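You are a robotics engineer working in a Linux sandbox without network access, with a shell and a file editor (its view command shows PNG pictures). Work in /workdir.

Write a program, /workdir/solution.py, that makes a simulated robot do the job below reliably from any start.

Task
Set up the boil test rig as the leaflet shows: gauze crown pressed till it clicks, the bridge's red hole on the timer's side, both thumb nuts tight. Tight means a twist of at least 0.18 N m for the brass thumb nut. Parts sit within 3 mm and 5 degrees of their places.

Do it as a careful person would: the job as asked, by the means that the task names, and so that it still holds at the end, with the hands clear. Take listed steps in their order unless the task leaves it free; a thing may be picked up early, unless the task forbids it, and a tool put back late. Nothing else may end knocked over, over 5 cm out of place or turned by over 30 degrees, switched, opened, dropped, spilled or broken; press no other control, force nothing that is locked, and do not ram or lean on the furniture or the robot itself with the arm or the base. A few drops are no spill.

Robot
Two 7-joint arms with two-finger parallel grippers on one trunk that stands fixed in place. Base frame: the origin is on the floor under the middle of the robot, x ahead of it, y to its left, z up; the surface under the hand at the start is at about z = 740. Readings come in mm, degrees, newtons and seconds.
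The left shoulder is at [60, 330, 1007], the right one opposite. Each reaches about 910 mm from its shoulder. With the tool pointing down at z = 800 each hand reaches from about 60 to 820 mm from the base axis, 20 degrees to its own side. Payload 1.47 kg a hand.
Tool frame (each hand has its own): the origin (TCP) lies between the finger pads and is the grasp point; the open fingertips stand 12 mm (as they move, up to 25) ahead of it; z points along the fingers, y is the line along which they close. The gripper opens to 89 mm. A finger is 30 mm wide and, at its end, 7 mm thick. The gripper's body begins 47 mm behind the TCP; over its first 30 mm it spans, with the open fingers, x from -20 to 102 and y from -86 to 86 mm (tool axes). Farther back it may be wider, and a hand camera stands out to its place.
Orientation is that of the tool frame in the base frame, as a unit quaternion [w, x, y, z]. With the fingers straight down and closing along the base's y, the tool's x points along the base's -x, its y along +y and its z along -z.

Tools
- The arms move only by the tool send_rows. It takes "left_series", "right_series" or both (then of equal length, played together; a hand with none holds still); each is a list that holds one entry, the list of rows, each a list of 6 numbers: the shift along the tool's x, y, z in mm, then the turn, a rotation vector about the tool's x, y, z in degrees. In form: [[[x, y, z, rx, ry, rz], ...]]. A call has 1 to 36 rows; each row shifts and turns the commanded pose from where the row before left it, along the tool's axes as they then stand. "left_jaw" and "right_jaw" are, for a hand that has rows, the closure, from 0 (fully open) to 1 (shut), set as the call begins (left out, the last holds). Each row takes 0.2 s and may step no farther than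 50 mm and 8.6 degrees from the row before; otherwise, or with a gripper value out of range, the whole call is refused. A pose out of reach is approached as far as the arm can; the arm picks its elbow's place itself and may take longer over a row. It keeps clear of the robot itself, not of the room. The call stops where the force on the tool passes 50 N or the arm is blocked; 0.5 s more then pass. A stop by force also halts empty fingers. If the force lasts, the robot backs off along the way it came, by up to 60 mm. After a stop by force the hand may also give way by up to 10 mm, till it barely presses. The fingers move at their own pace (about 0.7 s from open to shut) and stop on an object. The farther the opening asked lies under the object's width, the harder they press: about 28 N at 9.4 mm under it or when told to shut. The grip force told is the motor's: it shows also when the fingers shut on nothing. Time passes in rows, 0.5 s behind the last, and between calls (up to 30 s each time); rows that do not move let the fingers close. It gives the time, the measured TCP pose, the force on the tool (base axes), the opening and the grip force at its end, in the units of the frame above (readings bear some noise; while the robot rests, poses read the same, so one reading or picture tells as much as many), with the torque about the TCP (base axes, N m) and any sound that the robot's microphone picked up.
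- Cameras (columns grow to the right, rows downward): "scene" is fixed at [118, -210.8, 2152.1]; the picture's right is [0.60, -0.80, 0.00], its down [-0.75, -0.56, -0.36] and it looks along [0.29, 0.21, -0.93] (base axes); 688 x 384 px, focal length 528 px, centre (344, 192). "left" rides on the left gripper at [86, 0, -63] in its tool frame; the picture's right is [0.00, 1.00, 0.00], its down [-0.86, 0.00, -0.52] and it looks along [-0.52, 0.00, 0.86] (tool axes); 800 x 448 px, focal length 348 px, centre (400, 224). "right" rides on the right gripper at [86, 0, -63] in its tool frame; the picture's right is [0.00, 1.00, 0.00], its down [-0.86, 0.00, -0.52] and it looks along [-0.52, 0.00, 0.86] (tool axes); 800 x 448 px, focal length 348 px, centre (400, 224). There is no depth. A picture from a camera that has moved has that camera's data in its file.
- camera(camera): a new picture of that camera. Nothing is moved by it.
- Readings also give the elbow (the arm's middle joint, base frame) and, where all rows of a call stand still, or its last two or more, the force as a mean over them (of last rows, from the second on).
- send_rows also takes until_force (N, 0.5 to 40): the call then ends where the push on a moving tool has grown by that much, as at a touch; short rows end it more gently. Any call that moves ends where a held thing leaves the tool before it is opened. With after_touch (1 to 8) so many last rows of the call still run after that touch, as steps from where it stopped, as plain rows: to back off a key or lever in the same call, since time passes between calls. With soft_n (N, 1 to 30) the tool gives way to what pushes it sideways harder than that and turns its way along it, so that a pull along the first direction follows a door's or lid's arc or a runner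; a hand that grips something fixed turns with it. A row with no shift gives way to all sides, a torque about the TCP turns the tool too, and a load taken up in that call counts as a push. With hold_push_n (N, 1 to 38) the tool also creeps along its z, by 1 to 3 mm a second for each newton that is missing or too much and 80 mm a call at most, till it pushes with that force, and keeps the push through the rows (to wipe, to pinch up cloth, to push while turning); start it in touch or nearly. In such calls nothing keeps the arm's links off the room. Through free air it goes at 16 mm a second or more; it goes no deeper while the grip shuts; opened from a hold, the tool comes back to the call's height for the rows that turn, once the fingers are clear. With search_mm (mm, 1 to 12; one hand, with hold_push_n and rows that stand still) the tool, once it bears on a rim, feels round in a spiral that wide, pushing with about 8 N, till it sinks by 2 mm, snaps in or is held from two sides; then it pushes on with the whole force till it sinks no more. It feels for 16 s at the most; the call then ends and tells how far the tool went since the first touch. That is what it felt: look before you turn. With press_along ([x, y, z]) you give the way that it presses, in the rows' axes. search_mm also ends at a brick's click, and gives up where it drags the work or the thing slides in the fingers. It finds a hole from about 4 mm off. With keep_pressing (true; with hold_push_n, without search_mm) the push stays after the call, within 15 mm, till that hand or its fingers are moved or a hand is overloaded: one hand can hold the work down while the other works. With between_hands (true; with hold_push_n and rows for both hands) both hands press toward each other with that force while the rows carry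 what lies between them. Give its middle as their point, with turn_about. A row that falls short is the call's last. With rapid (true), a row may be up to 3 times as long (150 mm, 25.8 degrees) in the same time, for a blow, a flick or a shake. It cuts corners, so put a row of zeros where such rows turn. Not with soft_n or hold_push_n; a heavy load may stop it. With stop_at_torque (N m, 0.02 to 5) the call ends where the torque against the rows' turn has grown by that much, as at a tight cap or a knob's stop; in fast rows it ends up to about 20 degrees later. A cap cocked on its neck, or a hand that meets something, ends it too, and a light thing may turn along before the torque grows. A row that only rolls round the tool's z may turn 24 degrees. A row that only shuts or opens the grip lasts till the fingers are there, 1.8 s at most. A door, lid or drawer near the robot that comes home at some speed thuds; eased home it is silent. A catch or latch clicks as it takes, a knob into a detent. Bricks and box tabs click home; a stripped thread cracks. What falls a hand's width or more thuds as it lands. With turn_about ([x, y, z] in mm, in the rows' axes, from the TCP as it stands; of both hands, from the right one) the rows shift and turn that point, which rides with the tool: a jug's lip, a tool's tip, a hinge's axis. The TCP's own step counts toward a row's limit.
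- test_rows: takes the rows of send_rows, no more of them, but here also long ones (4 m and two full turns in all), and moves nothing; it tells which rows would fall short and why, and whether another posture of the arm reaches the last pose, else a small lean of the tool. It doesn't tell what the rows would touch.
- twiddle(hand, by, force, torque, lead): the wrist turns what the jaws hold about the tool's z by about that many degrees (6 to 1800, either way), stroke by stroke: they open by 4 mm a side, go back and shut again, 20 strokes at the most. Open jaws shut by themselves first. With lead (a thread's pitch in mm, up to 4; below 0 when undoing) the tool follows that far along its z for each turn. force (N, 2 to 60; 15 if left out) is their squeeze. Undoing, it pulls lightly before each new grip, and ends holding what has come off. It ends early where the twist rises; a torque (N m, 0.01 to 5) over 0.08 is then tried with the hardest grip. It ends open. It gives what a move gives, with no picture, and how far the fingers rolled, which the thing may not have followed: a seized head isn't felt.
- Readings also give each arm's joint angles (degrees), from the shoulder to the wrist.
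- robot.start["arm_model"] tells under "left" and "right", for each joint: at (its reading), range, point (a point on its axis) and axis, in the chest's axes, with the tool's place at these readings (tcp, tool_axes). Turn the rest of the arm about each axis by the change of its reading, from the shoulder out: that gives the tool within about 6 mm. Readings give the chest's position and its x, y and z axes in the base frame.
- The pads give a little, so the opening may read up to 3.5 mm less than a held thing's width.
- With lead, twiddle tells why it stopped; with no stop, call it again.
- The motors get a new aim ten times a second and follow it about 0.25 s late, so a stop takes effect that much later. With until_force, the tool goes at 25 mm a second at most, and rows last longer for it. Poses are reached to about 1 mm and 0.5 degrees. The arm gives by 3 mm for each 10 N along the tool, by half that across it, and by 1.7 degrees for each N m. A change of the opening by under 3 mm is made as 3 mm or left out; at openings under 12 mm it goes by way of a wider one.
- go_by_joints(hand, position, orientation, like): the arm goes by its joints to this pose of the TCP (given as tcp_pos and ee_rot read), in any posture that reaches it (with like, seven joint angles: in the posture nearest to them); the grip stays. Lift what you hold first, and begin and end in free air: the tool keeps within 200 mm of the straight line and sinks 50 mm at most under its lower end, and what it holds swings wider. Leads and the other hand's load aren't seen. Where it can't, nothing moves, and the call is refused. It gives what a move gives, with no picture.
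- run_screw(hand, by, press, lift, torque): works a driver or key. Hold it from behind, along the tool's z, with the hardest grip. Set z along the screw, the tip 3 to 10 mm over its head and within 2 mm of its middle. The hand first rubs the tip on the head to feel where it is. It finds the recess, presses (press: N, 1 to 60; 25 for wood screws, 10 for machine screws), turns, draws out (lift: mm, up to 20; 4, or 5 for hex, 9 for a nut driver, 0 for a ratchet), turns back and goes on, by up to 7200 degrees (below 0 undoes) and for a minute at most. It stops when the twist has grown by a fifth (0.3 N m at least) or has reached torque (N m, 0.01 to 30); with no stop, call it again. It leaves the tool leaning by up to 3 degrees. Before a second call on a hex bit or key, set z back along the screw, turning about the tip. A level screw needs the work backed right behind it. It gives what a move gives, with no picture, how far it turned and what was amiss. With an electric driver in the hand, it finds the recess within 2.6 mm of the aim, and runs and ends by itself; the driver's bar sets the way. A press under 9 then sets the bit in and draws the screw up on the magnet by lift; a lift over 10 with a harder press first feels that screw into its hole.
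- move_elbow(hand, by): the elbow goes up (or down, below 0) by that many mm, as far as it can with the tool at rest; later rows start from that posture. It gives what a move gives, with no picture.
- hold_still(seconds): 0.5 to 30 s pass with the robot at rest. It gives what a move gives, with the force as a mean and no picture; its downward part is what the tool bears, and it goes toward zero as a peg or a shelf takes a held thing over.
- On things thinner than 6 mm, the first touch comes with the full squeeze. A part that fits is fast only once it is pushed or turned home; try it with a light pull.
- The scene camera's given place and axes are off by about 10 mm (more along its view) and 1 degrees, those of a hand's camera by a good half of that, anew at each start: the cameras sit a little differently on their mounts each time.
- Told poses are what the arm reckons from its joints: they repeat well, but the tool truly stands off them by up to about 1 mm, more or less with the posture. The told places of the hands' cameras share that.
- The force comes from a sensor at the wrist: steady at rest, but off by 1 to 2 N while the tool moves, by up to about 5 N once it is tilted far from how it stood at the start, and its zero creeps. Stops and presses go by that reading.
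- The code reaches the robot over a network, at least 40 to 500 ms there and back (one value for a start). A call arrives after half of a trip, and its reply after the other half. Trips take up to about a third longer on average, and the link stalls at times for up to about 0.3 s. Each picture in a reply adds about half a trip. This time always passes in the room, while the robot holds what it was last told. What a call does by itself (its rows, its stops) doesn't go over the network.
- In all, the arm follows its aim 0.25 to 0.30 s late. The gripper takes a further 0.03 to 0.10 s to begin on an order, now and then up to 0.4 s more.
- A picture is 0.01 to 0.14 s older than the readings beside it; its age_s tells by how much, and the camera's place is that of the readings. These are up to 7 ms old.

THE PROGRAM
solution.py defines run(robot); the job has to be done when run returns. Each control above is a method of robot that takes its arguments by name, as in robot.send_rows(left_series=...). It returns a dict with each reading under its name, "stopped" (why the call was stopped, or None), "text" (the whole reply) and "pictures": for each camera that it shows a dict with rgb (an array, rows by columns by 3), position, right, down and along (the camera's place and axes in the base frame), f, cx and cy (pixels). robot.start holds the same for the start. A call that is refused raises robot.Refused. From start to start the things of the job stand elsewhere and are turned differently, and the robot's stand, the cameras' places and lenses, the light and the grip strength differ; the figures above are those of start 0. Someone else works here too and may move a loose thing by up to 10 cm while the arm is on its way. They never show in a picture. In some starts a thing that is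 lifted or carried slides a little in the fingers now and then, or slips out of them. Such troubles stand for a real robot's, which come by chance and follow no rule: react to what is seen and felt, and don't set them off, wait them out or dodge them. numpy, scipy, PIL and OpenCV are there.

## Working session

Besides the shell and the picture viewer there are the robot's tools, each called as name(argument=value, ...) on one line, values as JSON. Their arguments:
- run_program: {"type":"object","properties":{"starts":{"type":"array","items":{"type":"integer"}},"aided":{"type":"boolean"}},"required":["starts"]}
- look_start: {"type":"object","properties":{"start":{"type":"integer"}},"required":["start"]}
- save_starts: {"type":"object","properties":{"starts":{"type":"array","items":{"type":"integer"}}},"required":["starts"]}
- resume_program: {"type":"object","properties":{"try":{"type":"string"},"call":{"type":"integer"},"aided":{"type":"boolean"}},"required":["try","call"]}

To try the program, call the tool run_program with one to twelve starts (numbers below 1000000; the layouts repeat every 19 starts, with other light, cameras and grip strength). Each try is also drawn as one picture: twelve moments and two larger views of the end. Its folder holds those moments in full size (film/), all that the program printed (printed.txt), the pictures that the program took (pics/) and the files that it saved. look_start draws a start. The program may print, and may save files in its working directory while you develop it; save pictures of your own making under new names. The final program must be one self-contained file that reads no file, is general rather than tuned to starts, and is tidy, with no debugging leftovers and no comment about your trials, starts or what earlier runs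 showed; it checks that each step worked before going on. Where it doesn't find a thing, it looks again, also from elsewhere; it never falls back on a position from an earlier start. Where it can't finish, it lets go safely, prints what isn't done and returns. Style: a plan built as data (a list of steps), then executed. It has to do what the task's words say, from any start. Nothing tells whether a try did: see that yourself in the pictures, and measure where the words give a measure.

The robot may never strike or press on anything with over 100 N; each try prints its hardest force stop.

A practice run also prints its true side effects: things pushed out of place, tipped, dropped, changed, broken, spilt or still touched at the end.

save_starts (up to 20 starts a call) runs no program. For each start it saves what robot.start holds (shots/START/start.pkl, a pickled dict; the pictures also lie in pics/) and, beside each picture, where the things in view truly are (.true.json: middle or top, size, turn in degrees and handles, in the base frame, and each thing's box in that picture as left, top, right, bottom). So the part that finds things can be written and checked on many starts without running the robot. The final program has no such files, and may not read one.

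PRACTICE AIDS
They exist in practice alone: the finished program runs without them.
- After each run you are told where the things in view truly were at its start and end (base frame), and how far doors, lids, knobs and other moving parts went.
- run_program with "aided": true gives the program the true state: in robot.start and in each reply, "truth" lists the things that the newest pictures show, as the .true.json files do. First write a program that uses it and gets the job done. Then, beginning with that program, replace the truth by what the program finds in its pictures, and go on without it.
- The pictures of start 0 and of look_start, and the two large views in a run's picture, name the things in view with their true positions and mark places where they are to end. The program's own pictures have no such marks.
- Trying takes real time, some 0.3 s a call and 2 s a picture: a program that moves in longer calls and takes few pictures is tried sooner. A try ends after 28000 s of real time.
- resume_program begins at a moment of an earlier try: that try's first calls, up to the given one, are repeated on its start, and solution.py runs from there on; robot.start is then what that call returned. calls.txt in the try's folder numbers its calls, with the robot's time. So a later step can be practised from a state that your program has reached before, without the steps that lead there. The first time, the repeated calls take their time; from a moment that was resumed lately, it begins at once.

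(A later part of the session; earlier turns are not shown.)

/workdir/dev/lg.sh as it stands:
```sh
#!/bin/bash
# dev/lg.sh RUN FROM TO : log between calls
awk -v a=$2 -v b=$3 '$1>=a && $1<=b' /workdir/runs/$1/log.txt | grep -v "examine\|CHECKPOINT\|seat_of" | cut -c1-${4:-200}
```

```bash
cd /workdir; cat src/10_geometry.py src/20_shapes.py
```

```text
"""Sets up the boil test rig, part by part, in the order of the leaflet.

The hand cameras find each part by fitting a model of its edges to the pictures. Each step of PLAN
picks a grip that suits both where the part lies and where it goes, measures the part in the hand,
feels it into its seat and checks the result. Lengths are in mm, angles in degrees, poses are 4x4.
"""
from copy import copy
from dataclasses import dataclass
from functools import cached_property
from itertools import product

import cv2
import numpy as np
from scipy.optimize import least_squares
from scipy.spatial import cKDTree
from scipy.spatial.transform import Rotation

X, Y, Z = np.eye(3)


# ---------------------------------------------------------------- geometry

def unit(v):
    return v / np.maximum(np.linalg.norm(v, axis=-1, keepdims=True), 1e-9)


def spin(axis, degrees):
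    """Rotation about an axis, by one angle or by each of many."""
    k = np.cross(np.eye(3), unit(np.asarray(axis, float)))
    a = np.radians(np.asarray(degrees, float))[..., None, None]
    return np.eye(3) + np.sin(a) * k + (1 - np.cos(a)) * (k @ k)


def turn_by(vector):
    return Rotation.from_rotvec(vector, degrees=True).as_matrix()


def turn_of(R):
    return Rotation.from_matrix(R).as_rotvec(degrees=True)


def turn_onto(a, b):
    """The smallest rotation that takes direction a onto direction b."""
    axis = np.cross(a, b)
    return spin(axis if np.linalg.norm(axis) > 1e-6 else np.cross(a, [.6, .8, 0]), angle(a, b))


def angle(a, b):
    return np.degrees(np.arccos(np.clip(np.sum(unit(a) * unit(b), -1), -1, 1)))


def pose(R=np.eye(3), p=(0, 0, 0)):
    R, p = np.asarray(R, float), np.asarray(p, float)
    T = np.zeros(np.broadcast_shapes(R.shape[:-2], p.shape[:-1]) + (4, 4))
    T[..., :3, :3], T[..., :3, 3], T[..., 3, 3] = R, p, 1
    return T


def shift(p):
    return pose(p=p)


def swing(R, point):
    """The motion that turns by R about a point."""
    return pose(R, point - R @ point)


def inverse(T):
    return np.linalg.inv(T)


def carry(T, points):
    return np.asarray(points) @ T[:3, :3].T + T[:3, 3]


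def blend(A, B, share):
    """The pose that lies a share of the way from A to B."""
    turn = turn_of(B[:3, :3] @ A[:3, :3].T)
    return pose(turn_by(turn * share) @ A[:3, :3], A[:3, 3] + share * (B[:3, 3] - A[:3, 3]))


def apart(A, B):
    """Distance and angle between two poses."""
    return np.linalg.norm(A[:3, 3] - B[:3, 3]), np.linalg.norm(turn_of(A[:3, :3].T @ B[:3, :3]))


def spaced(a, b, gap):
    """Points from a to b, about a gap apart, that leave out the ends."""
    a, b = np.asarray(a, float), np.asarray(b, float)
    n = max(1, round(np.linalg.norm(b - a) / gap))
    return a + np.multiply.outer((np.arange(n) + .5) / n, b - a)


def scattered(rows, count):
    """Up to so many of the rows, whose points lie far apart; the first ones lie farthest."""
    picks, gap = [], np.linalg.norm(rows[:, :3] - rows[:, :3].sum(0) / max(len(rows), 1), axis=1) + 1e3
    for _ in range(min(count, len(rows))):
        picks.append(gap.argmax())
        gap = np.minimum(gap, np.linalg.norm(rows[:, :3] - rows[picks[-1], :3], axis=1))
    return rows[picks]


def thinned(points, gap):
    """One of the points from each cell of a grid."""
    return points[np.unique((points // gap) @ (1e6, 1e3, 1), return_index=True)[1]]


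def sphere(count):
    """Directions spread evenly all round."""
    z, a = spaced(-1, 1, 2 / count), np.arange(count) * np.pi * (3 - 5 ** .5)
    return np.c_[np.sqrt(1 - z * z) * np.cos(a), np.sqrt(1 - z * z) * np.sin(a), z]


BEARINGS = sphere(120)


def through_boxes(start, ray, boxes):
    """Whether each stretch from start to start + ray passes through one of the boxes."""
    ray = np.where(np.abs(ray) < 1e-9, 1e-9, ray)
    t = (boxes[:, :, None] - start) / ray
    return (np.maximum(t.min(1).max(-1), 0) < np.minimum(t.max(1).min(-1), 1)).any(0)


def outside_boxes(points, boxes):
    """Distance of each point from each box."""
    gaps = (np.maximum(np.maximum(boxes[:, :1, k] - p, p - boxes[:, 1:, k]), 0) for k, p in enumerate(points.T.copy()))
    return np.sqrt(sum(gap * gap for gap in gaps))


# ---------------------------------------------------------------- shapes

class Shape:
    """A rigid thing: edges to match, faces that hide them, and skin points with their colours."""

    def __init__(self, gap=2.0, span=180.0, backdrop=False):
        self.gap, self.span = gap, span
        self.backdrop = backdrop          # other things may lie on it or in front of it
        self.front = np.zeros(3)          # the side from which it is best seen, if there is one
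        self.edges = np.zeros((0, 7))     # point, direction, thickness of a wire (below 0: a fine detail)
        self.walls = np.zeros((0, 4))     # radius, height, slope and thickness of round outlines
        self.cones = np.zeros((0, 4))     # faces round z, from (r, z) to (r, z)
        self.boxes = np.zeros((0, 2, 3))
        self.skin = np.zeros((0, 3))
        self.paint = np.zeros(0, "U8")

    @cached_property
    def middle(self):
        return self.skin.mean(0)

    @cached_property
    def radius(self):
        return np.linalg.norm(self.skin - self.middle, axis=1).max()

    @cached_property
    def hull(self):
        return scattered(self.skin, 64)

    @cached_property
    def looks(self):
        """For each of the BEARINGS, a few samples to look for: point, direction and paint (-1 for an edge)."""
        table, paints = [], np.array([list(PAINTS).index(p) if p else -1 for p in self.paint])
        spots = np.c_[self.skin, 0 * self.skin, paints][paints >= 0]
        spots = spots[::len(spots) // 200 + 1]
        for eye in self.middle + 330 * BEARINGS:
            edges = self.outline(eye)
            edges = edges[edges[:, 6] >= 0]
            edges[:, 6] = -1
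            edges, shown = (rows[~self.hides(rows[:, :3], eye)] for rows in (edges, spots))
            rows = np.resize(scattered(edges, 48), (48, 7))
            if len(shown) > len(spots) / 10:
                rows[3::4] = np.resize(scattered(shown, 12), (12, 7))
            table.append(rows)
        return np.array(table, np.float32)

    def edge(self, points, directions, thick=0.0):
        directions = np.broadcast_to(unit(np.asarray(directions, float)), points.shape)
        self.edges = np.vstack([self.edges, np.c_[points, directions, np.full(len(points), thick)]])
        return self.cover(points, "") if thick > 0 else self

    def cover(self, points, colour):
        self.skin = np.vstack([self.skin, points])
        self.paint = np.r_[self.paint, np.full(len(points), colour)]
        return self

    def line(self, *corners, thick=0.0):
        for a, b in zip(corners, corners[1:]):
            self.edge(spaced(a, b, self.gap), np.subtract(b, a), thick)
        return self

    def frame(self, x0, y0, x1, y1, z):
        return self.line((x0, y0, z), (x1, y0, z), (x1, y1, z), (x0, y1, z), (x0, y0, z))

    def cage(self, lo, hi):
        for x in (lo[0], hi[0]):
            for y in (lo[1], hi[1]):
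                self.line((x, y, lo[2]), (x, y, hi[2]))
        return self.frame(*lo[:2], *hi[:2], lo[2]).frame(*lo[:2], *hi[:2], hi[2])

    def spokes(self, r, gap):
        a = spaced(-self.span, self.span, min(np.degrees(gap / max(r, .1)), 30))
        return np.c_[np.cos(np.radians(a)), np.sin(np.radians(a)), 0 * a]

    def ring(self, r, z, at=(0, 0), thick=0.0):
        out = self.spokes(r, self.gap)
        return self.edge(r * out + (*at, z), np.cross(Z, out), thick)

    def spot(self, r0, r1, z, colour, at=(0, 0)):
        for r in spaced(r0, r1, 3):
            self.cover(r * self.spokes(r, 3) + (*at, z), colour)
        return self

    def lathe(self, *profile, colour=""):
        """Faces round z. The profile runs up the outside; a third number 0 marks a faint corner."""
        for (r0, z0, *_), (r1, z1, *_) in zip(profile, profile[1:]):
            self.cones = np.vstack([self.cones, (r0, z0, r1, z1 + .01 * (z0 == z1))])
            for r, z in np.vstack([spaced((r0, z0), (r1, z1), 3), (r0, z0), (r1, z1)]):
                self.cover(r * self.spokes(r, 3) + z * Z, colour if (r, z) not in ((r0, z0), (r1, z1)) else "")
            if z1 - z0 > 3:
                self.walls = np.vstack([self.walls] + [
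                    (r, z, (r1 - r0) / (z1 - z0), 0) for r, z in spaced((r0, z0), (r1, z1), self.gap)])
        for r, z, *faint in profile:
            if r and not faint:
                self.ring(r, z)
        return self

    def block(self, lo, hi, colour="", edges=True):
        box = np.array([lo, hi], float)
        self.boxes = np.vstack([self.boxes, box[None]])
        axes = [np.linspace(a, b, int((b - a) / (1.5 * self.gap)) + 2) for a, b in box.T]
        grid = np.stack(np.meshgrid(*axes), -1).reshape(-1, 3)
        faces = (grid[:, None] == box).sum((1, 2))
        self.cover(grid[faces == 1], colour).cover(grid[faces > 1], "")
        return self.cage(lo, hi) if edges else self

    def well(self, at, inner, wall, z0, z1):
        """Four walls round a rectangular opening."""
        at, inner = np.array(at, float), np.array(inner, float) / 2
        a, b, c, d = at - inner - wall, at - inner, at + inner, at + inner + wall
        for lo, hi in ((a, (b[0], d[1])), ((c[0], a[1]), d), (a, (d[0], b[1])), ((a[0], c[1]), d)):
            self.block((*lo, z0), (*hi, z1), edges=False)
        return self.cage((*b, z0), (*c, z1)).cage((*a, z0), (*d, z1))

    def outline(self, eye):
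        """The edges together with the outlines of the round faces, as seen from a point."""
        r, z, slope, thick = self.walls.T
        cos = (r + slope * (eye[2] - z)) / max(np.hypot(*eye[:2]), 1e-6)
        rows = [self.edges]
        for side in (1, -1):
            a = np.arctan2(eye[1], eye[0]) + side * np.arccos(np.clip(cos, -1, 1))
            out = np.c_[np.cos(a), np.sin(a), 0 * a]
            real = (np.abs(cos) < .95) & (out[:, 0] >= np.cos(np.radians(self.span)))
            rows.append(np.c_[r[:, None] * out + np.outer(z, Z), unit(slope[:, None] * out + Z), thick][real])
        return np.vstack(rows)

    def hides(self, points, eye):
        """Which points the shape hides from an eye; all in the shape's own frame."""
        ray = eye - points
        start = points + 1.5 * unit(ray)
        hidden = through_boxes(start, ray, self.boxes + [[.05], [-.05]])
        r0, z0, r1, z1 = self.cones.T[:, :, None]
        slope = (r1 - r0) / (z1 - z0)
        r, dr = r0 + slope * (start[:, 2] - z0) - .05, slope * ray[:, 2]
        a = (ray[:, :2] ** 2).sum(1) - dr ** 2 + 1e-9
        b = (start[:, :2] * ray[:, :2]).sum(1) - r * dr
        square = b * b - a * ((start[:, :2] ** 2).sum(1) - r ** 2)
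        for sign in (1, -1):
            t = (sign * np.sqrt(np.abs(square)) - b) / a
            z = start[:, 2] + t * ray[:, 2]
            within = start[:, 0] + t * ray[:, 0] >= np.abs(r + t * dr) * np.cos(np.radians(self.span)) - .01
            hidden |= ((square > 0) & (t > 0) & (t < 1) & ((z - z0) * (z - z1) < 0) & within).any(0)
        return hidden
```

```bash
cd /workdir; dev/lg.sh 029_start67 120 140 190; echo ...; dev/lg.sh 029_start67 285 385 170; echo ...;  dev/lg.sh 029_start67 640 664 170
```

```text
 120 . l go_by_joints p [-200.3 332.5 240.5] F [0.3 1. -0.1] w 88.8 0.1
 124 < locate 3views <wick [-242. 347.4 -4.1] t24>err[0.5 2.1 0.4] t24/24
 124 > take Move(left wick c4.8 w43 p32 lean9/32 seat) [382s/1402s]
 126 support 0.62/82 [-237.5 347.3 -14.2]
 127 . l until_force=5 p [-250.9 346.9 22.7] F [0. 0.1 0.5] w 56.1 0.0
 128 . l left_jaw=0.63 p [-250.5 346.9 23.2] F [-1.1 -0.2 3.3] w 34.0 4.0
 129 < inspect [2.9 -0.8 39.5 -167.7 22.1 48.1] err[-0.4 1.9 0.4] t24/25
 130 . l until_force=12 p [-250.1 347.1 29.4] F [-0.2 -0.1 0.6] w 35.3 6.0 stopped in row 2 (left hand): the held thing left the tool; the commanded pose is now the measured one
 131 . l until_force=3.0 p [-251. 346.3 23.5] F [0. 0. 0.3] w 34.3 2.6
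 132 . l left_jaw=0.37 p [-251. 346.7 22.9] F [-0.4 -0.1 0.4] w 56.4 0.0
 133 PRINT wick in the cup: the wick did not come up
 139 < locate 3views <wick [-241.5 347. -4.1] t25>err[0.1 1.7 0.4] t25/25
 139 > take Move(left wick c4.8 w43 p32 lean8/32 seat) [420s/1448s]
...
 286 support 0.39/166 [106.6 -128.3 -16.5]
 287 . r until_force=5 p [71.6 -161.8 83. ] F [-0.3 0.2 2.2] w 15.8 0.1
 288 . r right_jaw=1.0 p [71.8 -161.9 83.3] F [-0.5 -0.2 2.3] w 4.0 17.6
 289 < inspect [46.8 -36.4 93.9 -128.8 -74.6 -53.3] err[-3.5 0.2 -1.5] t7/6 0.08/131 0.09 0.10 0.09 0.09 0.11 0.28
 290 . r until_force=12 p [72.1 -161.7 113.5] F [-0.2 -0.4 1.5] w 4.0 17.9
 291 < inspect [46.8 -34.8 93.4 -128.9 -76.8 -54.9] err[-3.4 2.1 0.4] t5/5 0.26/124 0.28 0.43 0.26 0.21 0.21 0.28
 291 > insert Move(right screen c7.5 w3 p-45 lean43/45 seat) 'far windscreen' [960s/2060s]
 293 < inspect [46.8 -34.8 93.4 -128.9 -76.8 -54.9] err[-0.7 -1.7 -0.6] t2/2 0.32/126 0.36 0.29 0.37 0.27 0.21 0.33
 294 . r until_force=4.0 p [47.1 -35.3 122.7] F [-0.2 0.7 0.8] w 4.0 17.8
 295 < inspect [46.6 -35.1 93.3 -128.4 -76.9 -55.7] err[-0.7 -2.4 -0.8] t1/1 0.27/126 0.34 0.38 0.33 0.34 0.29 0.31
 296 . r until_force=3.0 p [47.1 -36.5 96.3] F [0.7 0.1 1.5] w 4.0 17.6 stopped in row 9 TOUCH
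 296 < lower 3.04 
 297 . r until_force=9.0 p [48.4 -37.3 94.1] F [2.2 -1.6 5.5] w 4.0 18.1
 298 . r right_jaw=0.82 p [48.3 -37.3 93.9] F [-0.2 1. 1.3] w 15.8 0.0
 302 . r go_by_joints p [29.3 -11.8 239.9] F [0. 0.2 1.4] w 88.8 0.0
 306 < check <screen [39.6 -0.3 45.1] t7> off 7.7 7.3 err[-2.4 -2.6 1.1] t7/5 0.38/264 0.29 0.38 0.34 0.38 0.30 0.25
 306 PRINT far windscreen in the groove: the screen does not show in its seat
 313 < locate 3views <screen [39.3 5.8 45.7] t9>err[-2.8 2.8 1.8] t9/5
 313 > take Move(right screen c5.2 w3 p-14 lean10/14 seat) [1031s/2147s]
 316 support 0.32/161 [-4.3 2.7 7.9]
 317 . r until_force=5 p [32. -56. 100.5] F [-0.6 -0.2 1.8] w 15.5 0.0
 318 . r right_jaw=1.0 p [32.2 -56.8 100.9] F [0.2 -1.1 2. ] w 4.0 18.6
 319 < inspect [16.3 -58.2 100.5 -172.2 -29.4 -16.2] err[-0.4 2.8 -0.6] t5/5 0.28/169 0.40 0.54 0.40 0.39 0.39 0.39
 320 . r until_force=12 p [32.5 -55.9 130.4] F [-0.4 -0.6 1.2] w 4.0 17.8
 321 < inspect [17.2 -57.9 100.6 -172.4 -30.8 -15.5] err[0.2 1.9 -2.4] t5/7 0.25/199 0.43 0.44 0.43 0.42 0.38 0.37
 321 > insert Move(right screen c5.2 w3 p-14 lean10/14 seat) 'far windscreen' [1053s/2171s]
 323 < inspect [17.2 -57.9 100.6 -172.4 -30.8 -15.5] err[0.1 1.1 -2.3] t4/3 0.41/195 0.44 0.48 0.42 0.42 0.36 0.44
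 324 . r until_force=4.0 p [18.1 -57.3 129.3] F [-0.5 -0.3 1.6] w 3.6 17.1
 325 < inspect [17.2 -57.9 100.6 -172.4 -30.8 -15.5] err[0.6 1. -2.3] t0/2 0.43/195 0.45 0.44 0.45 0.45 0.39 0.45
 326 . r until_force=3.0 p [17.4 -58.4 105. ] F [-0.5 -0.7 2. ] w 3.6 17.6 stopped in row 9 TOUCH
 326 < lower 4.35 
 327 . r until_force=9.0 p [18.1 -57.9 105. ] F [-0.8 -0.3 2. ] w 3.6 17.8 stopped in row 3 TOUCH
 329 < inspect [17.2 -57.9 100.6 -172.4 -30.8 -15.5] err[-0.3 1.4 -2.5] t0/3 0.42/195 0.43 0.43 0.44 0.42 0.39 0.43
 330 . r until_force=3.0 p [17.3 -57. 105. ] F [-0.3 0.1 1.9] w 3.6 18.2 stopped in row 9 TOUCH
 330 < lower 4.35 
 331 . r until_force=9.0 p [17.9 -58.5 105.1] F [-2.6 -0.9 10.5] w 3.6 17.4
 333 < inspect [17.2 -57.9 100.6 -172.4 -30.8 -15.5] err[0.8 0.2 -3.2] t0/3 0.43/195 0.45 0.43 0.49 0.42 0.38 0.45
 334 . r until_force=3.0 p [16.7 -59. 105.2] F [-0.3 -0.1 1.8] w 3.6 18.0 stopped in row 7 TOUCH
 334 < lower 4.55 
 335 . r until_force=9.0 p [16.8 -59.6 105. ] F [-0.6 0.4 2.1] w 3.6 17.4 stopped in row 3 TOUCH
 337 < inspect [17.2 -57.9 100.6 -172.4 -30.8 -15.5] err[0.7 1.2 -2.9] t0/3 0.39/195 0.41 0.43 0.44 0.44 0.41 0.41
 338 . r until_force=3.0 p [19.9 -56.9 105. ] F [-0.8 0.1 2.3] w 3.6 17.7 stopped in row 8 TOUCH
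 338 < lower 4.35 
 339 . r until_force=9.0 p [19.8 -57.9 104.9] F [-2.5 -1.1 10.1] w 3.6 17.7
 341 < inspect [17.2 -57.9 100.6 -172.4 -30.8 -15.5] err[0.7 0.6 -3.7] t0/3 0.42/195 0.44 0.44 0.46 0.47 0.39 0.44
 342 . r until_force=3.0 p [18.1 -59. 105. ] F [-0.1 -0.2 1.8] w 3.6 17.3 stopped in row 8 TOUCH
 342 < lower 4.35 
 343 . r until_force=9.0 p [17.8 -59.5 104.9] F [-0.6 -0.2 2.1] w 3.6 17.6 stopped in row 3 TOUCH
 345 < inspect [17.2 -57.9 100.6 -172.4 -30.8 -15.5] err[0.8 1. -3.1] t1/4 0.40/195 0.45 0.44 0.44 0.41 0.39 0.45
 346 . r until_force=3.0 p [17.1 -55.7 104.3] F [-0.6 -0.2 1.8] w 3.6 18.0 stopped in row 9 TOUCH
 346 < lower 3.65 
 347 . r until_force=9.0 p [18. -58. 102.9] F [-2. -1.9 8.6] w 4.0 18.2
 349 < inspect [17.2 -57.9 100.6 -172.4 -30.8 -15.5] err[0.5 0.9 -3.6] t1/4 0.39/195 0.41 0.42 0.42 0.41 0.39 0.41
 350 . r until_force=3.0 p [14.1 -60.7 105. ] F [-0.3 0. 2.4] w 3.6 17.6 stopped in row 7 TOUCH
 350 < lower 4.35 
 351 . r until_force=9.0 p [14.7 -59.3 105. ] F [-0.1 0. 2.7] w 3.6 17.4 stopped in row 3 TOUCH
 353 < inspect [17.2 -57.9 100.6 -172.4 -30.8 -15.5] err[0.8 1.4 -2.7] t0/3 0.39/195 0.42 0.42 0.44 0.44 0.39 0.42
 354 . r until_force=3.0 p [20.8 -57. 105.1] F [-0.5 -0.7 2.1] w 3.6 18.1 stopped in row 9 TOUCH
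 354 < lower 4.45 
 355 . r until_force=9.0 p [22. -56.3 104.9] F [-0.7 -0.7 2.6] w 3.6 17.3 stopped in row 3 TOUCH
 356 PRINT far windscreen in the groove: the screen does not go into its seat
 356 > lay right [-185.9 -93.9 90.6 92.7 -144.8 11.6] 3.60 [1127s/2302s]
 358 . r until_force=3.0 p [-187.1 -93.6 89. ] F [-0.3 -0.4 2.6] w 3.6 17.1 stopped in row 15 TOUCH
 358 < lower 4.35 
 359 . r right_jaw=0.81 p [-187.1 -93.6 89. ] F [-0.1 -0.2 2. ] w 16.8 0.0
 366 < locate 3views <screen [-159.2 -149. 33.3] t0>err[0.2 1.7 0.5] t0/0
 366 > take Move(right screen c4.5 w3 p-14 lean14/14 seat) [1158s/2341s]
 368 support 0.49/180 [-132.7 -120.7 -10. ]
 369 . r until_force=5 p [-191.6 -112.5 89.5] F [0. -0.5 1.9] w 15.5 0.1
 370 . r right_jaw=1.0 p [-191.6 -112.5 89.5] F [0. -0.3 2.1] w 3.6 17.9
 371 < inspect [33.2 -48.4 99.3 -164.2 -58.8 -20.7] err[0.2 0.8 -0.2] t1/1 0.50/159 0.51 0.54 0.48 0.33 0.31 0.51
 372 . r until_force=12 p [-192. -112.2 119.8] F [0. -0.6 1.9] w 3.6 18.1
 373 < inspect [32.8 -48.4 99.1 -164.6 -58.6 -20.9] err[0.1 1. 0.5] t1/1 0.57/159 0.65 0.65 0.65 0.46 0.34 0.65
 373 > insert Move(right screen c4.5 w3 p-14 lean14/14 seat) 'far windscreen' [1180s/2365s]
 375 < inspect [32.8 -48.4 99.1 -164.6 -58.6 -20.9] err[0.2 1.2 1.6] t1/1 0.62/158 0.65 0.64 0.60 0.52 0.42 0.65
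 376 . r until_force=4.0 p [32.4 -48.4 127.7] F [-0.2 -0.2 1.3] w 3.6 17.7
 377 < inspect [32.8 -48.4 99.1 -164.6 -58.6 -20.9] err[-0.8 1.9 0.1] t1/1 0.60/158 0.63 0.63 0.57 0.52 0.45 0.62
 378 . r until_force=3.0 p [33.6 -48.9 99.5] F [0. -0.3 1.7] w 3.6 17.6 stopped in row 9 TOUCH
 378 < lower 0.40 
 379 . r right_jaw=0.9 p [33.6 -48.9 99.5] F [-0.1 0. 1.5] w 7.9 0.1
 385 < check <screen [38.7 0.1 42.9] t0> off 0.9 0.4 err[-1.2 1.9 0. ] t0/0 0.41/264 0.28 0.35 0.32 0.35 0.52 0.56
 385 PRINT Done: far windscreen in the groove
 385 > do 'near windscree' [1218s/2414s]
...
 641 < locate 3views <red [56.6 -341.1 92.3] t0>err[-0.4 0.8 0.6] t0/1
 641 > take Move(right red c1.4 w34 p-14 lean14/14 seat) [2316s/3764s]
 643 support 0.67/98 [56.6 -341.1 -10. ]
 644 . r until_force=5 p [52.3 -340.9 119.1] F [-0.8 -0.5 2.1] w 46.9 0.0
 645 . r right_jaw=0.73 p [52.3 -340.9 119.5] F [-0.9 -0.3 2.1] w 34.0 17.6
 646 < inspect [-4.3 0.2 129.4 178.3 0.3 21.7] err[0. 1.2 0.7] t1/1 0.71/107 0.73 0.74 0.45 0.27 0.22 0.29
 647 . r until_force=12 p [52. -341.2 178.8] F [-1.3 -0.3 1.2] w 34.0 17.3
 648 < inspect [-4.3 0.2 129.4 178.3 0.3 21.7] err[-0.3 0.8 -0. ] t1/1 0.73/115 0.76 0.76 0.38 0.33 0.27 0.46
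 648 > insert Move(right red c1.4 w34 p-14 lean14/14 seat) 'red thermomete' [2333s/3789s]
 650 < inspect [-4.3 0.2 129.4 178.3 0.3 21.7] err[-1.2 1.1 1.1] t0/1 0.71/115 0.74 0.74 0.38 0.34 0.26 0.44
 651 . r until_force=3.0 p [-3.2 -48.3 192.3] F [-1.1 -0.3 1.6] w 34.0 17.4
 652 . r until_force=3.0 p [-4.2 -47. 181.6] F [-1.1 -0.1 1.9] w 34.0 17.4 stopped in row 5 TOUCH
 652 < lower 0.14 
 653 . r right_jaw=0.47 p [-4. -47.6 182.7] F [-1.6 -2.5 4. ] w 46.9 0.0
 659 < check <red [0.1 -46. 154.6] t0> off 1.4 0.3 err[-0.3 1. 0.9] t0/0 0.39/312 0.43 0.43 0.59 0.59 0.59
 659 PRINT Done: red thermometer in the red hole
 659 > do 'timer in its f' [2374s/3846s]
```

```bash
cd /workdir; cat src/45_grips.py; sed -n 1,200p src/25_models.py | grep -n -A14 "def thermo"; ls runs/029_start67 | head -30
```

```text
# ---------------------------------------------------------------- grips

SPREADS = (13, 10, 8, 6)    # how much wider than a thing the fingers may open round it


@dataclass
class Grips:
    """Ways to hold a thing: tool poses in its frame, its width there, and costs for any use and for seating it."""
    poses: np.ndarray
    widths: np.ndarray
    costs: np.ndarray
    snags: np.ndarray


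SLIGHT = (0, 4, -4, 8, -8, 14, -14, 22, -22, 32, -32, 45, -45)
ALL_ROUND = (*SLIGHT, 180, *(sign * pitch for pitch in range(60, 180, 15) for sign in (1, -1)))


def pinches(width, band, depths, places=((0, 0, 0),), pitches=ALL_ROUND, slides=(0,), snag=lambda pitch: 0):
    """Grips on a band of heights, at places (x, y, yaw); the fingertips reach so deep into the band."""
    rows = []
    for (x, y, yaw), pitch, depth, slide in product(places, pitches, depths, slides):
        R = facing(yaw, pitch)
        z = band[1] - depth / 2 if abs(pitch) <= 90 else band[0] + depth / 2
        tcp = (x, y, z) + R @ (slide, 0, max(depth / 2, 6 * abs(R[2, 0])) - finger_reach(width))
        if not slide or abs(R[2, 0]) > .3:
            rows.append((pose(R, tcp), width, .5 * depths.index(depth) + abs(slide) / 12, snag(pitch)))
    return rows


def round_about(yaws, radius=0.0):
    """Places round an axis, where the fingers close along the radius; the camera on either side."""
    return [(*(radius * spin(Z, yaw)[:2, 0]), yaw + turn) for yaw in yaws for turn in (90, -90)]


def thermometer_grips(length):
    """Across the dial, best so that the camera sees the tip; only for shifting it, by the stem or the dial's faces."""
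    rows = pinches(34, (length - 12, length), (11,), slides=(0, 8, -8), snag=lambda pitch: 9 * (-70 < pitch < -15))
    for back, pitch, side in product((34, 48, 62), (80, 92, 120, 135), (1, -1)):
        R = facing(0, side * pitch)
        rows.append((pose(R, (length - back) * Z + (3.8 - finger_reach(4)) * R[:, 2]), 4, 1.5, np.inf))
    for side, slide in product((1, -1), (0, 7, -7)):
        R = np.c_[side * Y, side * Z, X]
        rows.append((pose(R, (-7.5 - finger_reach(12), slide, length - 6)), 12, 1 + abs(slide) / 12, np.inf))
    return rows


def grips_on(name, rows):
    """A grip is better near the thing's middle, and for seating when that lies beyond the fingers in the picture."""
    poses, widths, costs, snags = (np.array(column, float) for column in zip(*rows))
    middles = middles_of(SHAPES[name], inverse(poses))
    pads = (poses @ shift(20 * Z))[:, :3, 3]
    levers = np.linalg.norm((pads - SHAPES[name].middle)[:, :2], axis=1)
    return Grips(poses, widths, costs + levers / 40, snags + np.maximum(middles[:, 0] - 10, 0) / 20)


GRIPS = {name: grips_on(name, rows) for name, rows in {
    "pad": pinches(57.8, (0, 12), (6.5, 5), slides=(0, 10, -10)),
    "cup": pinches(52.4, (3, 16.3), (10, 8.5), slides=(0, 10, -10)),
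    "wick": pinches(43, (0, 22), (9.4, 7.9), slides=(0, 8, -8)),
    "crown": pinches(52.6, (0, 16), (11, 8), slides=(0, 10, -10)),
    "stand": pinches(73, (0, 63), (28, 17), round_about(range(0, 91, 15))),
    "pot": pinches(62.6, (0, 58.4), (20, 13), round_about(range(45, 136, 15))),
    "lid": pinches(17, (9, 24.2), (12, 9), pitches=SLIGHT),
    "screen": pinches(3, (0, 84), (16, 11, 8), round_about(range(-70, 71, 20), 58.7)),
    "post": pinches(13.8, (0, 140), (34, 22)),
    "bridge": pinches(29.8, (0, 9.8), (7.5, 6), list(product((0,), (22, -22, 40, -40, 58, -58), (90, -90))), SLIGHT),
    "nut": pinches(29.6, (5.9, 15), (9, 7), pitches=(2, -2, 6, -6, *ALL_ROUND), snag=lambda pitch: (pitch / 6) ** 2),
    "blue": thermometer_grips(94),
    "red": thermometer_grips(116),
    "timer": pinches(29.6, (0, 18), (11, 8), round_about([0]), slides=(0, 9, -9))
             + pinches(43.6, (0, 18), (11, 8), round_about([90]), slides=(0, 9, -9)),
}.items()}


def clearance(tools, boxes, points, far):
    """How far the boxes of a hand keep from the points (up to far), and from the ground, at each tool pose."""
    corners = np.array([list(product(*box.T)) for box in boxes]).reshape(-1, 3)
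    world = corners @ tools[:, :3, :3].swapaxes(1, 2) + tools[:, None, :3, 3]
    points = points[((points > world.min((0, 1)) - far) & (points < world.max((0, 1)) + far)).all(1)]
    origin, cell = corners.min(0) - far - 16, 8.0
    near = np.zeros(((corners.max(0) + far + 24 - origin) // cell).astype(int), bool)
    for lo, hi in ((boxes + [[-far], [far]] - origin) // cell).astype(int):
        near[lo[0]:hi[0] + 1, lo[1]:hi[1] + 1, lo[2]:hi[2] + 1] = True
    back, gaps = inverse(tools @ shift(origin)).astype(np.float32), np.full(len(tools), far)
    points, boxes = points.T.astype(np.float32), (boxes - origin).astype(np.float32)
    for part in np.array_split(np.arange(len(tools)), len(tools) * points.shape[1] // 100000 + 1):
        local = back[part, :3, :3] @ points + back[part, :3, 3:]
        cells = (np.clip(local[:, k] / cell, 0, size - 1).astype(np.int32) for k, size in enumerate(near.shape))
        owner, index = np.nonzero(near[tuple(cells)])
        np.minimum.at(gaps, part[owner], outside_boxes(local[owner, :, index], boxes).min(0))
    return gaps, (world[..., 2] - ground(world)).min(1)


def approaching(width):
    """The room that the hand takes when it comes along its fingers."""
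    return gripper_boxes(min(width, OPEN)) - [APPROACH * Z, 0 * Z]


def opening(tool, width, obstacles):
    """The opening round a thing that leaves the most room both inside and outside the fingers."""
    def margin(spread):
        return min(spread / 2, clearance(tool[None], approaching(width + spread), obstacles, 8.0)[0][0] + spread / 100)
    return min(width + max(SPREADS, key=margin), OPEN)


def turns_of(name):
    """Turns about its z that leave a thing as it is."""
    return pose(spin(Z, np.arange(0, 360, RESTS[name][1] or 15)))


def handling(arm, name, T, grips, obstacles, rise):
    """What each grip costs on a thing at T that has to rise or sink there, and the best tool pose for it."""
    tools = T @ turns_of(name) @ grips.poses[:, None]
    lean = angle(tools[..., :3, 2], -Z)
    costs = np.where(lean < 66, (lean / 30) ** 2, np.inf)
    for lift in (0, rise):
        alive = np.isfinite(costs)
        costs[alive] += arm.strain(shift(lift * Z) @ tools[alive]) / 2
    own = carry(T, SHAPES[name].skin[::len(SHAPES[name].skin) // 500 + 1])
    for width in np.unique(grips.widths):
        shut, opened = gripper_boxes(width), approaching(width + min(SPREADS))
        tests = ((opened, obstacles, 0), (shut[2:], own, 0), (opened, own, 0), (shut, obstacles, 0),
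                 (shut, obstacles, min(rise, 40) / 2), (shut, obstacles, min(rise, 40)))
        for boxes, points, lift in tests:
            alive = np.isfinite(costs) & (grips.widths == width)[:, None]
            if alive.any():
                gap, height = clearance(shift(lift * Z) @ tools[alive], boxes, points, 8.0)
                tight = (points is obstacles) * ((1 - gap / 8) ** 2 + np.exp(-height / 2))
                costs[alive] += np.where(np.minimum(gap, height) > .8, tight, np.inf)
    return costs.min(1), tools[np.arange(len(tools)), costs.argmin(1)]
82:def thermometer_shape(length, colour):
83-    hub, back, face = length - 17.8, length - 11.9, length + .15
84-    s = Shape().lathe((0, back), (16.2, back), (16.85, back + .9, 0), (16.85, length - .9, 0), (16.1, length), colour=colour)
85-    s.lathe((16.1, length, 0), (14.2, face), (0, face), colour="steel").lathe((0, hub), (5.9, hub), (5.9, back, 0))
86-    return s.line((0, 0, 3), (0, 0, hub), thick=3.7).lathe((0, 0), (1.85, 4, 0))
87-
88-
89-def timer_shape():
90-    s = Shape().block((-14.5, -21.5, .7), (14.5, 21.5, 17.5), "yellow").frame(-2.6, -17, 11.5, 17, 18)
91-    return s.ring(3.3, 18, (-9, 9.65)).ring(3.3, 18, (-9, -9.65))
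92-
93-
94-SHAPES = {
95-    "plate": plate_shape(),
96-    "board": board_shape(),
calls.txt
ck0.pkl
ck1.pkl
ck10.pkl
ck11.pkl
ck12.pkl
ck13.pkl
ck14.pkl
ck15.pkl
ck16.pkl
ck2.pkl
ck3.pkl
ck4.pkl
ck5.pkl
ck6.pkl
ck7.pkl
ck8.pkl
ck9.pkl
film
film.png
log.txt
pics
pics.pkl
printed.txt
solution.py
```

```bash
cd /workdir; cat src/40_arm.py; cat dev/core.py
```

```text
# ---------------------------------------------------------------- arms

DOWN = np.diag([-1.0, 1.0, -1.0])    # fingers straight down, the camera on the robot's side
OPEN, LENS, GAZE = 88.9, np.array([86.0, 0, -63]), unit(np.array([-.52, 0, .86]))
APPROACH = 40.0                      # how far the hand comes and leaves along its fingers
PLATE_HEIGHT = 762.0                 # a first guess, till a hand has touched the plate
JOINT_LIMITS = np.array([(-80, -80, -30, 37, -110, 12, -168), (85, 100, 30, 160, 110, 160, 168)], float)


class Trouble(Exception):
    """A step did not go as planned; it is tried again from what is then seen."""


def facing(yaw, pitch=0.0):
    return spin(Z, yaw) @ spin(Y, -np.asarray(pitch, float)) @ DOWN


def line(A, B, gap):
    """Poses from A to B, without A, no farther apart than a row may step."""
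    distance, turn = apart(A, B)
    count = int(max(distance / gap, turn / 7.5)) + 1
    return [blend(A, B, (k + 1) / count) for k in range(count)]


def corners(*poses):
    """Straight stretches from pose to pose, each with a pause at its end so that the corner is not cut."""
    return [T for A, B in zip(poses, poses[1:]) if max(apart(A, B)) > 3 for T in (*line(A, B, 30), B)]


class Arm:
    """One arm with its hand and camera. Poses are given in the rig's frame."""

    def __init__(self, robot, hand):
        self.robot, self.hand, self.side = robot, hand, 1 if hand == "left" else -1
        self.reply, self.rig = robot.start, shift(PLATE_HEIGHT * Z)
        self.camera = Camera(robot.start["pictures"][hand], self.rig @ self.tool)
        self.load = self.hold = None    # the thing in the hand, and its pose in the tool frame
        self.clicked = False            # whether a click was heard since the hand came to its work
        model = robot.start["arm_model"][hand]
        chest = pose(np.transpose(robot.start["chest axes"]), robot.start["chest position"])
        self.zero, self.pivots = np.array(model["at"]), carry(chest, model["point"])
        self.axes = unit(np.array(model["axis"]) @ chest[:3, :3].T)
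        self.tip = chest @ pose(Rotation.from_matrix(np.transpose(model["tool_axes"])).as_matrix(), model["tcp"])

    def reading(self, name):
        return np.array(self.reply[f"{self.hand}_{name}"])

    @property
    def tool(self):
        R = Rotation.from_quat(np.roll(self.reading("ee_rot"), -1)).as_matrix()
        return inverse(self.rig) @ pose(R, self.reading("tcp_pos"))

    @property
    def width(self):
        return float(self.reading("grip_width"))

    @property
    def gripping(self):
        return self.reading("grasp_force") > .5 and self.width > 1.5

    @property
    def twisted(self):
        """Whether the upper arm has rolled away from the posture with the elbow up."""
        return abs(self.reading("joint angles")[2]) > JOINT_LIMITS[1, 2]

    @property
    def overstretched(self):
        """Whether the elbow has gone through straight, from where rows do not bring it back."""
        return self.reading("joint angles")[3] < 24

    def forward(self, joints):
        """Tool poses for rows of joint angles, with a point on each joint's axis and its direction."""
        T, pivots, axes = np.tile(inverse(self.rig), (len(joints), 1, 1)), [], []
        for pivot, axis, angles in zip(self.pivots, self.axes, (joints - self.zero).T):
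            pivots.append(T[:, :3, :3] @ pivot + T[:, :3, 3])
            axes.append(T[:, :3, :3] @ axis)
            T = T @ swing(spin(axis, angles), pivot)
        return T @ self.tip, np.stack(pivots, 1), np.stack(axes, 1)

    def solve(self, goals, rounds=14):
        """Joint angles with the elbow up that come closest to the goals, and how far they fall short."""
        reach, turn = (self.rig @ goals)[:, :2, 3] - self.pivots[0, :2], -(self.rig @ goals)[:, :2, 0]
        bearing, yaw = (self.side * np.degrees(np.arctan2(v[:, 1], v[:, 0])) for v in (reach, turn))
        joints = np.tile([0.0, 25, 0, 95, 0, 70, 0], (len(goals), 1))
        joints[:, 0], joints[:, 6] = -bearing, (yaw - bearing) % 360 - 180
        for _ in range(rounds):
            T, pivots, axes = self.forward(joints)
            twist = Rotation.from_matrix(goals[:, :3, :3] @ T[:, :3, :3].swapaxes(1, 2)).as_rotvec()
            error = np.c_[goals[:, :3, 3] - T[:, :3, 3], 200 * twist]
            J = np.dstack([np.cross(axes, T[:, None, :3, 3] - pivots), 200 * axes])
            J[:, 2] = 0
            J[:, 3] *= (joints[:, 3:4] > JOINT_LIMITS[0, 3]) | ((J[:, 3] * error).sum(1, keepdims=True) > 0)
            step = np.degrees(np.linalg.solve(J @ J.swapaxes(1, 2) + 60 * np.eye(7), J @ error[..., None])[..., 0])
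            joints += step / np.maximum(1, np.abs(step).max(1, keepdims=True) / 35)
            joints[:, 6] = (joints[:, 6] + 180) % 360 - 180
            joints[:, :6] = np.clip(joints[:, :6], *JOINT_LIMITS[:, :6])
        return joints, np.linalg.norm(error, axis=1)

    def nearest(self, goal, lean=0, limit=300):
        """The goal, leaned outward and then drawn towards the shoulder, as far as needed for the arm to reach it."""
        inward = unit((carry(inverse(self.rig), self.pivots[1]) - goal[:3, 3]) * (1, 1, 0))
        leaned = swing(spin(np.cross(Z, inward), np.arange(lean + 1)), goal[:3, 3]) @ goal
        goals = np.vstack([leaned, shift(np.multiply.outer(np.arange(0, limit, 6), inward)) @ leaned[-1]])
        return goals[np.argmax(self.solve(goals, 20)[1] < .5)]

    def strain(self, goals):
        """A cost of each goal that grows towards the joints' limits and the other arm; infinite out of reach."""
        if not len(goals):
            return np.zeros(0)
        joints, short = self.solve(goals)
        room = np.minimum(joints - JOINT_LIMITS[0], JOINT_LIMITS[1] - joints)
        across = np.maximum(-self.side * (self.rig @ goals)[:, 1, 3], 0)
        costs = 3 * np.exp(-np.abs(room[:, 3:]) / 10).sum(1) + (across / 140) ** 2
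        return np.where((short < .5) & (room[:, 6] > 0) & (across < 280), costs, np.inf)

    def send(self, poses, width=None, **options):
        """Sends the tool through poses that are a row apart, keeping them in reach. Tells why it stopped, if it did."""
        if width is not None:
            options[f"{self.hand}_jaw"] = float(np.clip(1 - width / OPEN, 0, 1))
        poses = [self.nearest(T, limit=36) if short > .5 else T for T, short in zip(poses, self.solve(np.array(poses), 20)[1])]
        for first in range(0, len(poses), 36):
            chain = np.array([self.tool, *poses[first:first + 36]])
            steps = inverse(chain[:-1]) @ chain[1:]
            rows = np.c_[steps[:, :3, 3], turn_of(steps[:, :3, :3])].round(3)
            self.reply = self.robot.send_rows(**{f"{self.hand}_series": [rows.tolist()]}, **options)
            self.clicked |= "heard: snap" in self.reply["text"] or "heard: click" in self.reply["text"]
            if self.reply["stopped"]:
                break
        return self.reply["stopped"]

    def move(self, goal, gap=25, **options):
        return self.send(line(self.tool, goal, gap), **options)

    def grip(self, width):
        """Sets the fingers, and waits till they are there or have shut on something."""
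        self.send([self.tool], width)
        for _ in range(2):
            if self.width < width - 2.5 or (self.width > width + 2.5 and not self.gripping):
                self.send([self.tool] * 2)

    def weigh(self):
        """The force that pulls the tool down at rest."""
        self.reply = self.robot.hold_still(seconds=1.5)
        return -self.reading("contact_force")[2]

    def fold(self, goal):
        """Goes by the joints into the posture with the elbow up, from whichever the arm is in."""
        T = self.rig @ goal
        self.reply = self.robot.go_by_joints(
            hand=self.hand, position=T[:3, 3].tolist(), like=self.solve(goal[None], 40)[0][0].tolist(),
            orientation=np.roll(Rotation.from_matrix(T[:3, :3]).as_quat(), 1).tolist())

    def view(self):
        picture = self.robot.camera(camera=self.hand)["pictures"][self.hand]
        return View(picture, self.camera, self.tool, self.width)

    def reframe(self, T, views):
        """Takes a pose as the rig's frame from now on; gives the views in it."""
        self.rig = self.rig @ T
        return [view.within(T) for view in views]
import glob,pickle,time,sys,os,json
for _f in sorted(glob.glob('/workdir/src/*.py')): exec(compile(open(_f).read(),_f,'exec'))
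np.set_printoptions(precision=2,suppress=True,linewidth=170)
def tool_of(state,h):
    q=state[h+'_ee_rot'];return pose(Rotation.from_quat([*q[1:],q[0]]).as_matrix(),state[h+'_tcp_pos'])
def load(path,cal=None):
    log=pickle.load(open(path,'rb'));cams={l['hand']:Camera(l['pic'],tool_of(l['state'],l['hand'])) for l in log[:2]}
    if cal is not None:
        for c,v in zip(cams.values(),cal): c.mount=c.told@pose(turn_by(v[3:]),v[:3])
    vs=[View(l['pic'],cams[l['hand']],Camera(l['pic'],np.eye(4)).told@inverse(cams[l['hand']].told),l['state'][l['hand']+'_grip_width']) for l in log]
    for v,l in zip(vs,log): v.name=l['name'];v.hand=l['hand']
    return vs,cams,log
def vec(T): return np.r_[T[:3,3],turn_of(T[:3,:3])]
def overlay(view,things,box=None,sc=3,scene=(),pad=12,size=None,label=''):
    P=[]
    for shape,T in things:
        e=view.edges(shape,T,scene)
        if len(e):
            _,_,st,off=view.match(e,T,1.5);P.append(np.c_[view.project(carry(T,e[:,:3]))[0],st*np.exp(-(off/.9)**2)])
    P=np.vstack(P) if P else np.zeros((0,3))
    if box is None:
        uv=np.vstack([view.project(carry(T,s.skin))[0] for s,T in things]);c=(uv.min(0)+uv.max(0))/2;h=np.ptp(uv,axis=0).max()/2+pad
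        box=(*(c-h),*(c+h))
        if size: sc=size/(2*h)
    w,h=int(round((box[2]-box[0])*sc)),int(round((box[3]-box[1])*sc))
    im=cv2.warpAffine(view.rgb[:,:,::-1].copy(),np.array([[sc,0,-box[0]*sc],[0,sc,-box[1]*sc]],float),(w,h),flags=cv2.INTER_CUBIC)
    im=(255*(im/255.)**.75).astype('u1')
    for u,v,g in P: cv2.circle(im,(int(16*(u-box[0])*sc),int(16*(v-box[1])*sc)),12,(0,255,0) if g>.4 else (0,0,255),-1,cv2.LINE_AA,4)
    cv2.putText(im,label,(2,11),0,.4,(0,255,255),1)
    return im
def grid(ims,cols,out='/tmp/a.png'):
    h=max(i.shape[0] for i in ims);w=max(i.shape[1] for i in ims)
    ims=[np.pad(i,((0,h-i.shape[0]),(0,w-i.shape[1]),(0,0))) for i in ims]
    while len(ims)%cols: ims.append(ims[0]*0)
    cv2.imwrite(out,np.vstack([np.hstack(ims[i:i+cols]) for i in range(0,len(ims),cols)]))
NAMES={'cream heat pad':'pad','blue burner cup':'cup','black felt wick':'wick','tall mesh pot stand':'stand','tapered test pot':'pot','vented test pot lid':'lid','half windscreen':'screen','square post':'post','thermometer bridge':'bridge','blue dial thermometer':'blue','red dial thermometer':'red','yellow timer':'timer','gauze crown':'crown','brass thumb nut':'nut'}
def truths(log):
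    out={}
    for l in log:
        for t in l['truth'] or []: out[(NAMES.get(t['name'],t['name']),tuple(t['centre']))]=t
    return [(k[0],t) for k,t in sorted(out.items())]
def ortho(view,T,ra,rb,sc,step=10,gamma=.7,lines=True):
    """picture on the xy plane of T; columns = x, rows = y"""
    A,B=np.meshgrid(np.arange(ra[0],ra[1],1/sc),np.arange(rb[0],rb[1],1/sc))
    uv=view.project(carry(T,np.stack([A,B,0*A],-1)))[0].astype('f4')
    im=cv2.remap(np.ascontiguousarray(view.rgb[:,:,::-1]),uv,None,cv2.INTER_CUBIC)
    im=(255*(im/255.)**gamma).astype('u1')
    if not lines: return im
    ov=im.copy()
    for t in range(-(-ra[0]//step)*step,ra[1],step): cv2.line(ov,(int((t-ra[0])*sc),0),(int((t-ra[0])*sc),9999),(0,255,0),1)
    for t in range(-(-rb[0]//step)*step,rb[1],step): cv2.line(ov,(0,int((t-rb[0])*sc)),(9999,int((t-rb[0])*sc)),(0,255,0),1)
    im=cv2.addWeighted(im,.8,ov,.2,0);g2=step*(1 if step*sc>34 else 2)
    for t in range(-(-ra[0]//g2)*g2,ra[1],g2): cv2.putText(im,str(t),(int((t-ra[0])*sc)+1,10),0,.35,(0,255,255),1)
    for t in range(-(-rb[0]//g2)*g2,rb[1],g2): cv2.putText(im,str(t),(0,int((t-rb[0])*sc)-1),0,.35,(0,255,255),1)
    return im
def refine_dims(builder,p,groups,reaches=(2,1.5,1.5,1.2,1.2),sigma=1.,slack=(5,5)):
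    """groups: list of [T, views, scene]; joint fit of dims and poses"""
    keys=list(p);x=np.array([p[k] for k in keys],float);x0=x.copy();n=len(x)
    for reach in reaches:
        sh=builder(**dict(zip(keys,x)));alt=[]
        for i in range(n):
            for d in (.003,-.003):
                a=builder(**dict(zip(keys,x+d*np.eye(n)[i])))
                if a.edges.shape==sh.edges.shape and a.walls.shape==sh.walls.shape: alt.append((a,d));break
        Hs=np.eye(n)/sigma**2;gs=(x-x0)/sigma**2;back=[];sup=[]
        for g in groups:
            T,views,scene=g;H=np.zeros((n+6,n+6));b=np.zeros(n+6);H[n:,n:]=np.diag(1/np.repeat(slack,6//len(slack)).astype(float)**2)
            for v in views:
                eye=carry(inverse(T),v.pose[:3,3]);E=sh.outline(eye);m=v.sees(carry(T,E[:,:3]),[(sh,T),*scene])
                if not m.any():continue
                found,normal,st,off=v.match(E[m],T,reach);P=carry(T,E[m,:3]);err,sl,_=v.misfit(P,found,normal);sl=sl@v.pose[:3,:3].T
                J=[]
                for a,d in alt:
                    A=a.outline(eye);J.append((((A[m,:3]-E[m,:3])@T[:3,:3].T)*sl).sum(1)/d if A.shape==E.shape else 0*err)
                J=np.c_[np.array(J).T,sl,np.radians(np.cross(P-T[:3,3],sl))];w=st/(1+(err/(.5*reach))**2)**2
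                H+=J.T@(J*w[:,None]);b+=J.T@(w*err);sup.append(st*np.exp(-(off/.9)**2))
            Di=np.linalg.inv(H[n:,n:]);Hs+=H[:n,:n]-H[:n,n:]@Di@H[n:,:n];gs+=b[:n]-H[:n,n:]@Di@b[n:];back.append((Di,H[n:,:n],b[n:]))
        dx=-1.4*np.linalg.solve(Hs,gs);x+=dx
        for g,(Di,B,b) in zip(groups,back):
            s=-Di@(b+B@dx);g[0]=shift(s[:3])@swing(turn_by(s[3:]),g[0][:3,3])@g[0]
    print('support %.3f'%np.concatenate(sup).mean(),{k:round(float(v),2) for k,v in zip(keys,x)})
    return dict(zip(keys,x))
def rig_of(log):
    posts=[t['centre'] for l in log for t in l['truth'] or [] if t['name']=='square post'][:2]
    return shift([posts[0][0]+85,max(p[1] for p in posts)+255,762])
def percal(vs,C,names,height=762,hands=('left','right'),report=False):
    sh=SHAPES['plate'];out=[]
    for h in hands:
        pv=[v for v in vs if v.hand==h and v.name in names]
        for it in range(2):
            Ts=[max((fit(sh,shift(d)@C,[v],reaches=(3,2,1.5),slack=(2,.3)) for d in([0,0,0],[1.5,0,0],[-1.5,0,0],[0,1.5,0],[0,-1.5,0])[:5 if it==0 else 1]),key=lambda T:support(sh,T,[v])) for v in pv]
            sup=[support(sh,T,[v])[0] for v,T in zip(pv,Ts)]
            C1=calibrate(pv,Ts,height)
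            if it==0:C=C1
        if report: print(h,vec(C1),vec(pv[0].camera.mount),np.array(sup),np.array([support(sh,C1,[v])[0] for v in pv]))
        out.append(np.r_[vec(pv[0].camera.mount),vec(C1)])
    return np.array(out)

def rigload(path,cal):
    """views in the rig frame"""
    cal=np.load(cal);vs,cams,log=load(path,cal[:,:6])
    for v in vs:
        c=cal[int(v.hand=='right'),6:];B=inverse(pose(turn_by(c[3:]),c[:3]));v.tool=B@v.tool
    C=rig_of(log)[:3,3];tr=[(n,dict(t,centre=np.array(t['centre'])-C)) for n,t in truths(log)]
    return vs,tr
def survey(s): return rigload(f'survey/{s}.pkl',f'dev/rig_s{s}.npy')
def true_pose(n,t):
    """pose of an upright part from truth"""
    R=spin(Z,t['yaw']+90);m=bbox(n)
    return pose(R,t['centre']-R@m)
def best_fit(sh,Ts,views,scene=(),**kw): return max((fit(sh,T,views,scene,**kw) for T in Ts),key=lambda T:support(sh,T,views,scene)[0])
def set_wood(vs):
    g=np.stack(np.meshgrid(np.arange(-220,85,5),np.arange(-370,370,5),[-10]),-1).reshape(-1,3);g=g[(abs(g[:,1])>135)|(g[:,0]<-160)]
    for v in vs[:2]: v.camera.wood=np.median(sample(v.rgb,v.project(g[v.sees(g,())])[0]),0)

def bbox(n): return (SHAPES[n].skin.min(0)+SHAPES[n].skin.max(0))/2
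def runpics(run):
    """views of a dev run by call number; each has .rec (load, hold, things, truth)"""
    run=glob.glob(f'/workdir/runs/{run}*')[0];recs=pickle.load(open(run+'/pics.pkl','rb'));files=sorted(glob.glob(run+'/pics/*_[lr]*.png'),key=lambda f:int(os.path.basename(f).split('_')[0]))[-len(recs):]
    class D(dict):
        def __missing__(s,n):
            r,f=[(r,f) for r,f in zip(recs,files) if r['n']==n][0];c=Camera(r['pic'],r['rig']@r['tool']);c.mount=r['mount'];c.wood=r['wood'];tool=r['tool']
            if int(os.path.basename(run)[:3])<12:
                M,B={'right':([81.53,-2.65,-69.05,-24.65,-23.67,87.51],[.76,-.74,.32,.05,.05,-.27]),'left':([88.71,1.06,-65.96,-24.6,-24.8,87.39],[.31,-.16,-.03,-.13,.01,.16])}[r['hand']]
                c.mount=pose(turn_by(M[3:]),M[:3]);tool=pose(turn_by(B[3:]),B[:3])@tool
            v=View(dict(r['pic'],rgb=cv2.imread(f)[:,:,::-1]),c,tool,r['width']);v.rec=r;v.file=f;s[n]=v;return v
    d=D();d.recs=recs;return d
def scene_of(v,*but): return [(SHAPES[n],T) for n,T,l in v.rec['things'] if n not in but]
def thing_of(v,name,near=None): return min((T for n,T,l in v.rec['things'] if n==name),key=lambda T:0 if near is None else np.linalg.norm(T[:3,3]-near))
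def full(v,things,scene=(),sc=1,label=''): return overlay(v,things,(0,0,800,448),sc,scene,label=label)
```

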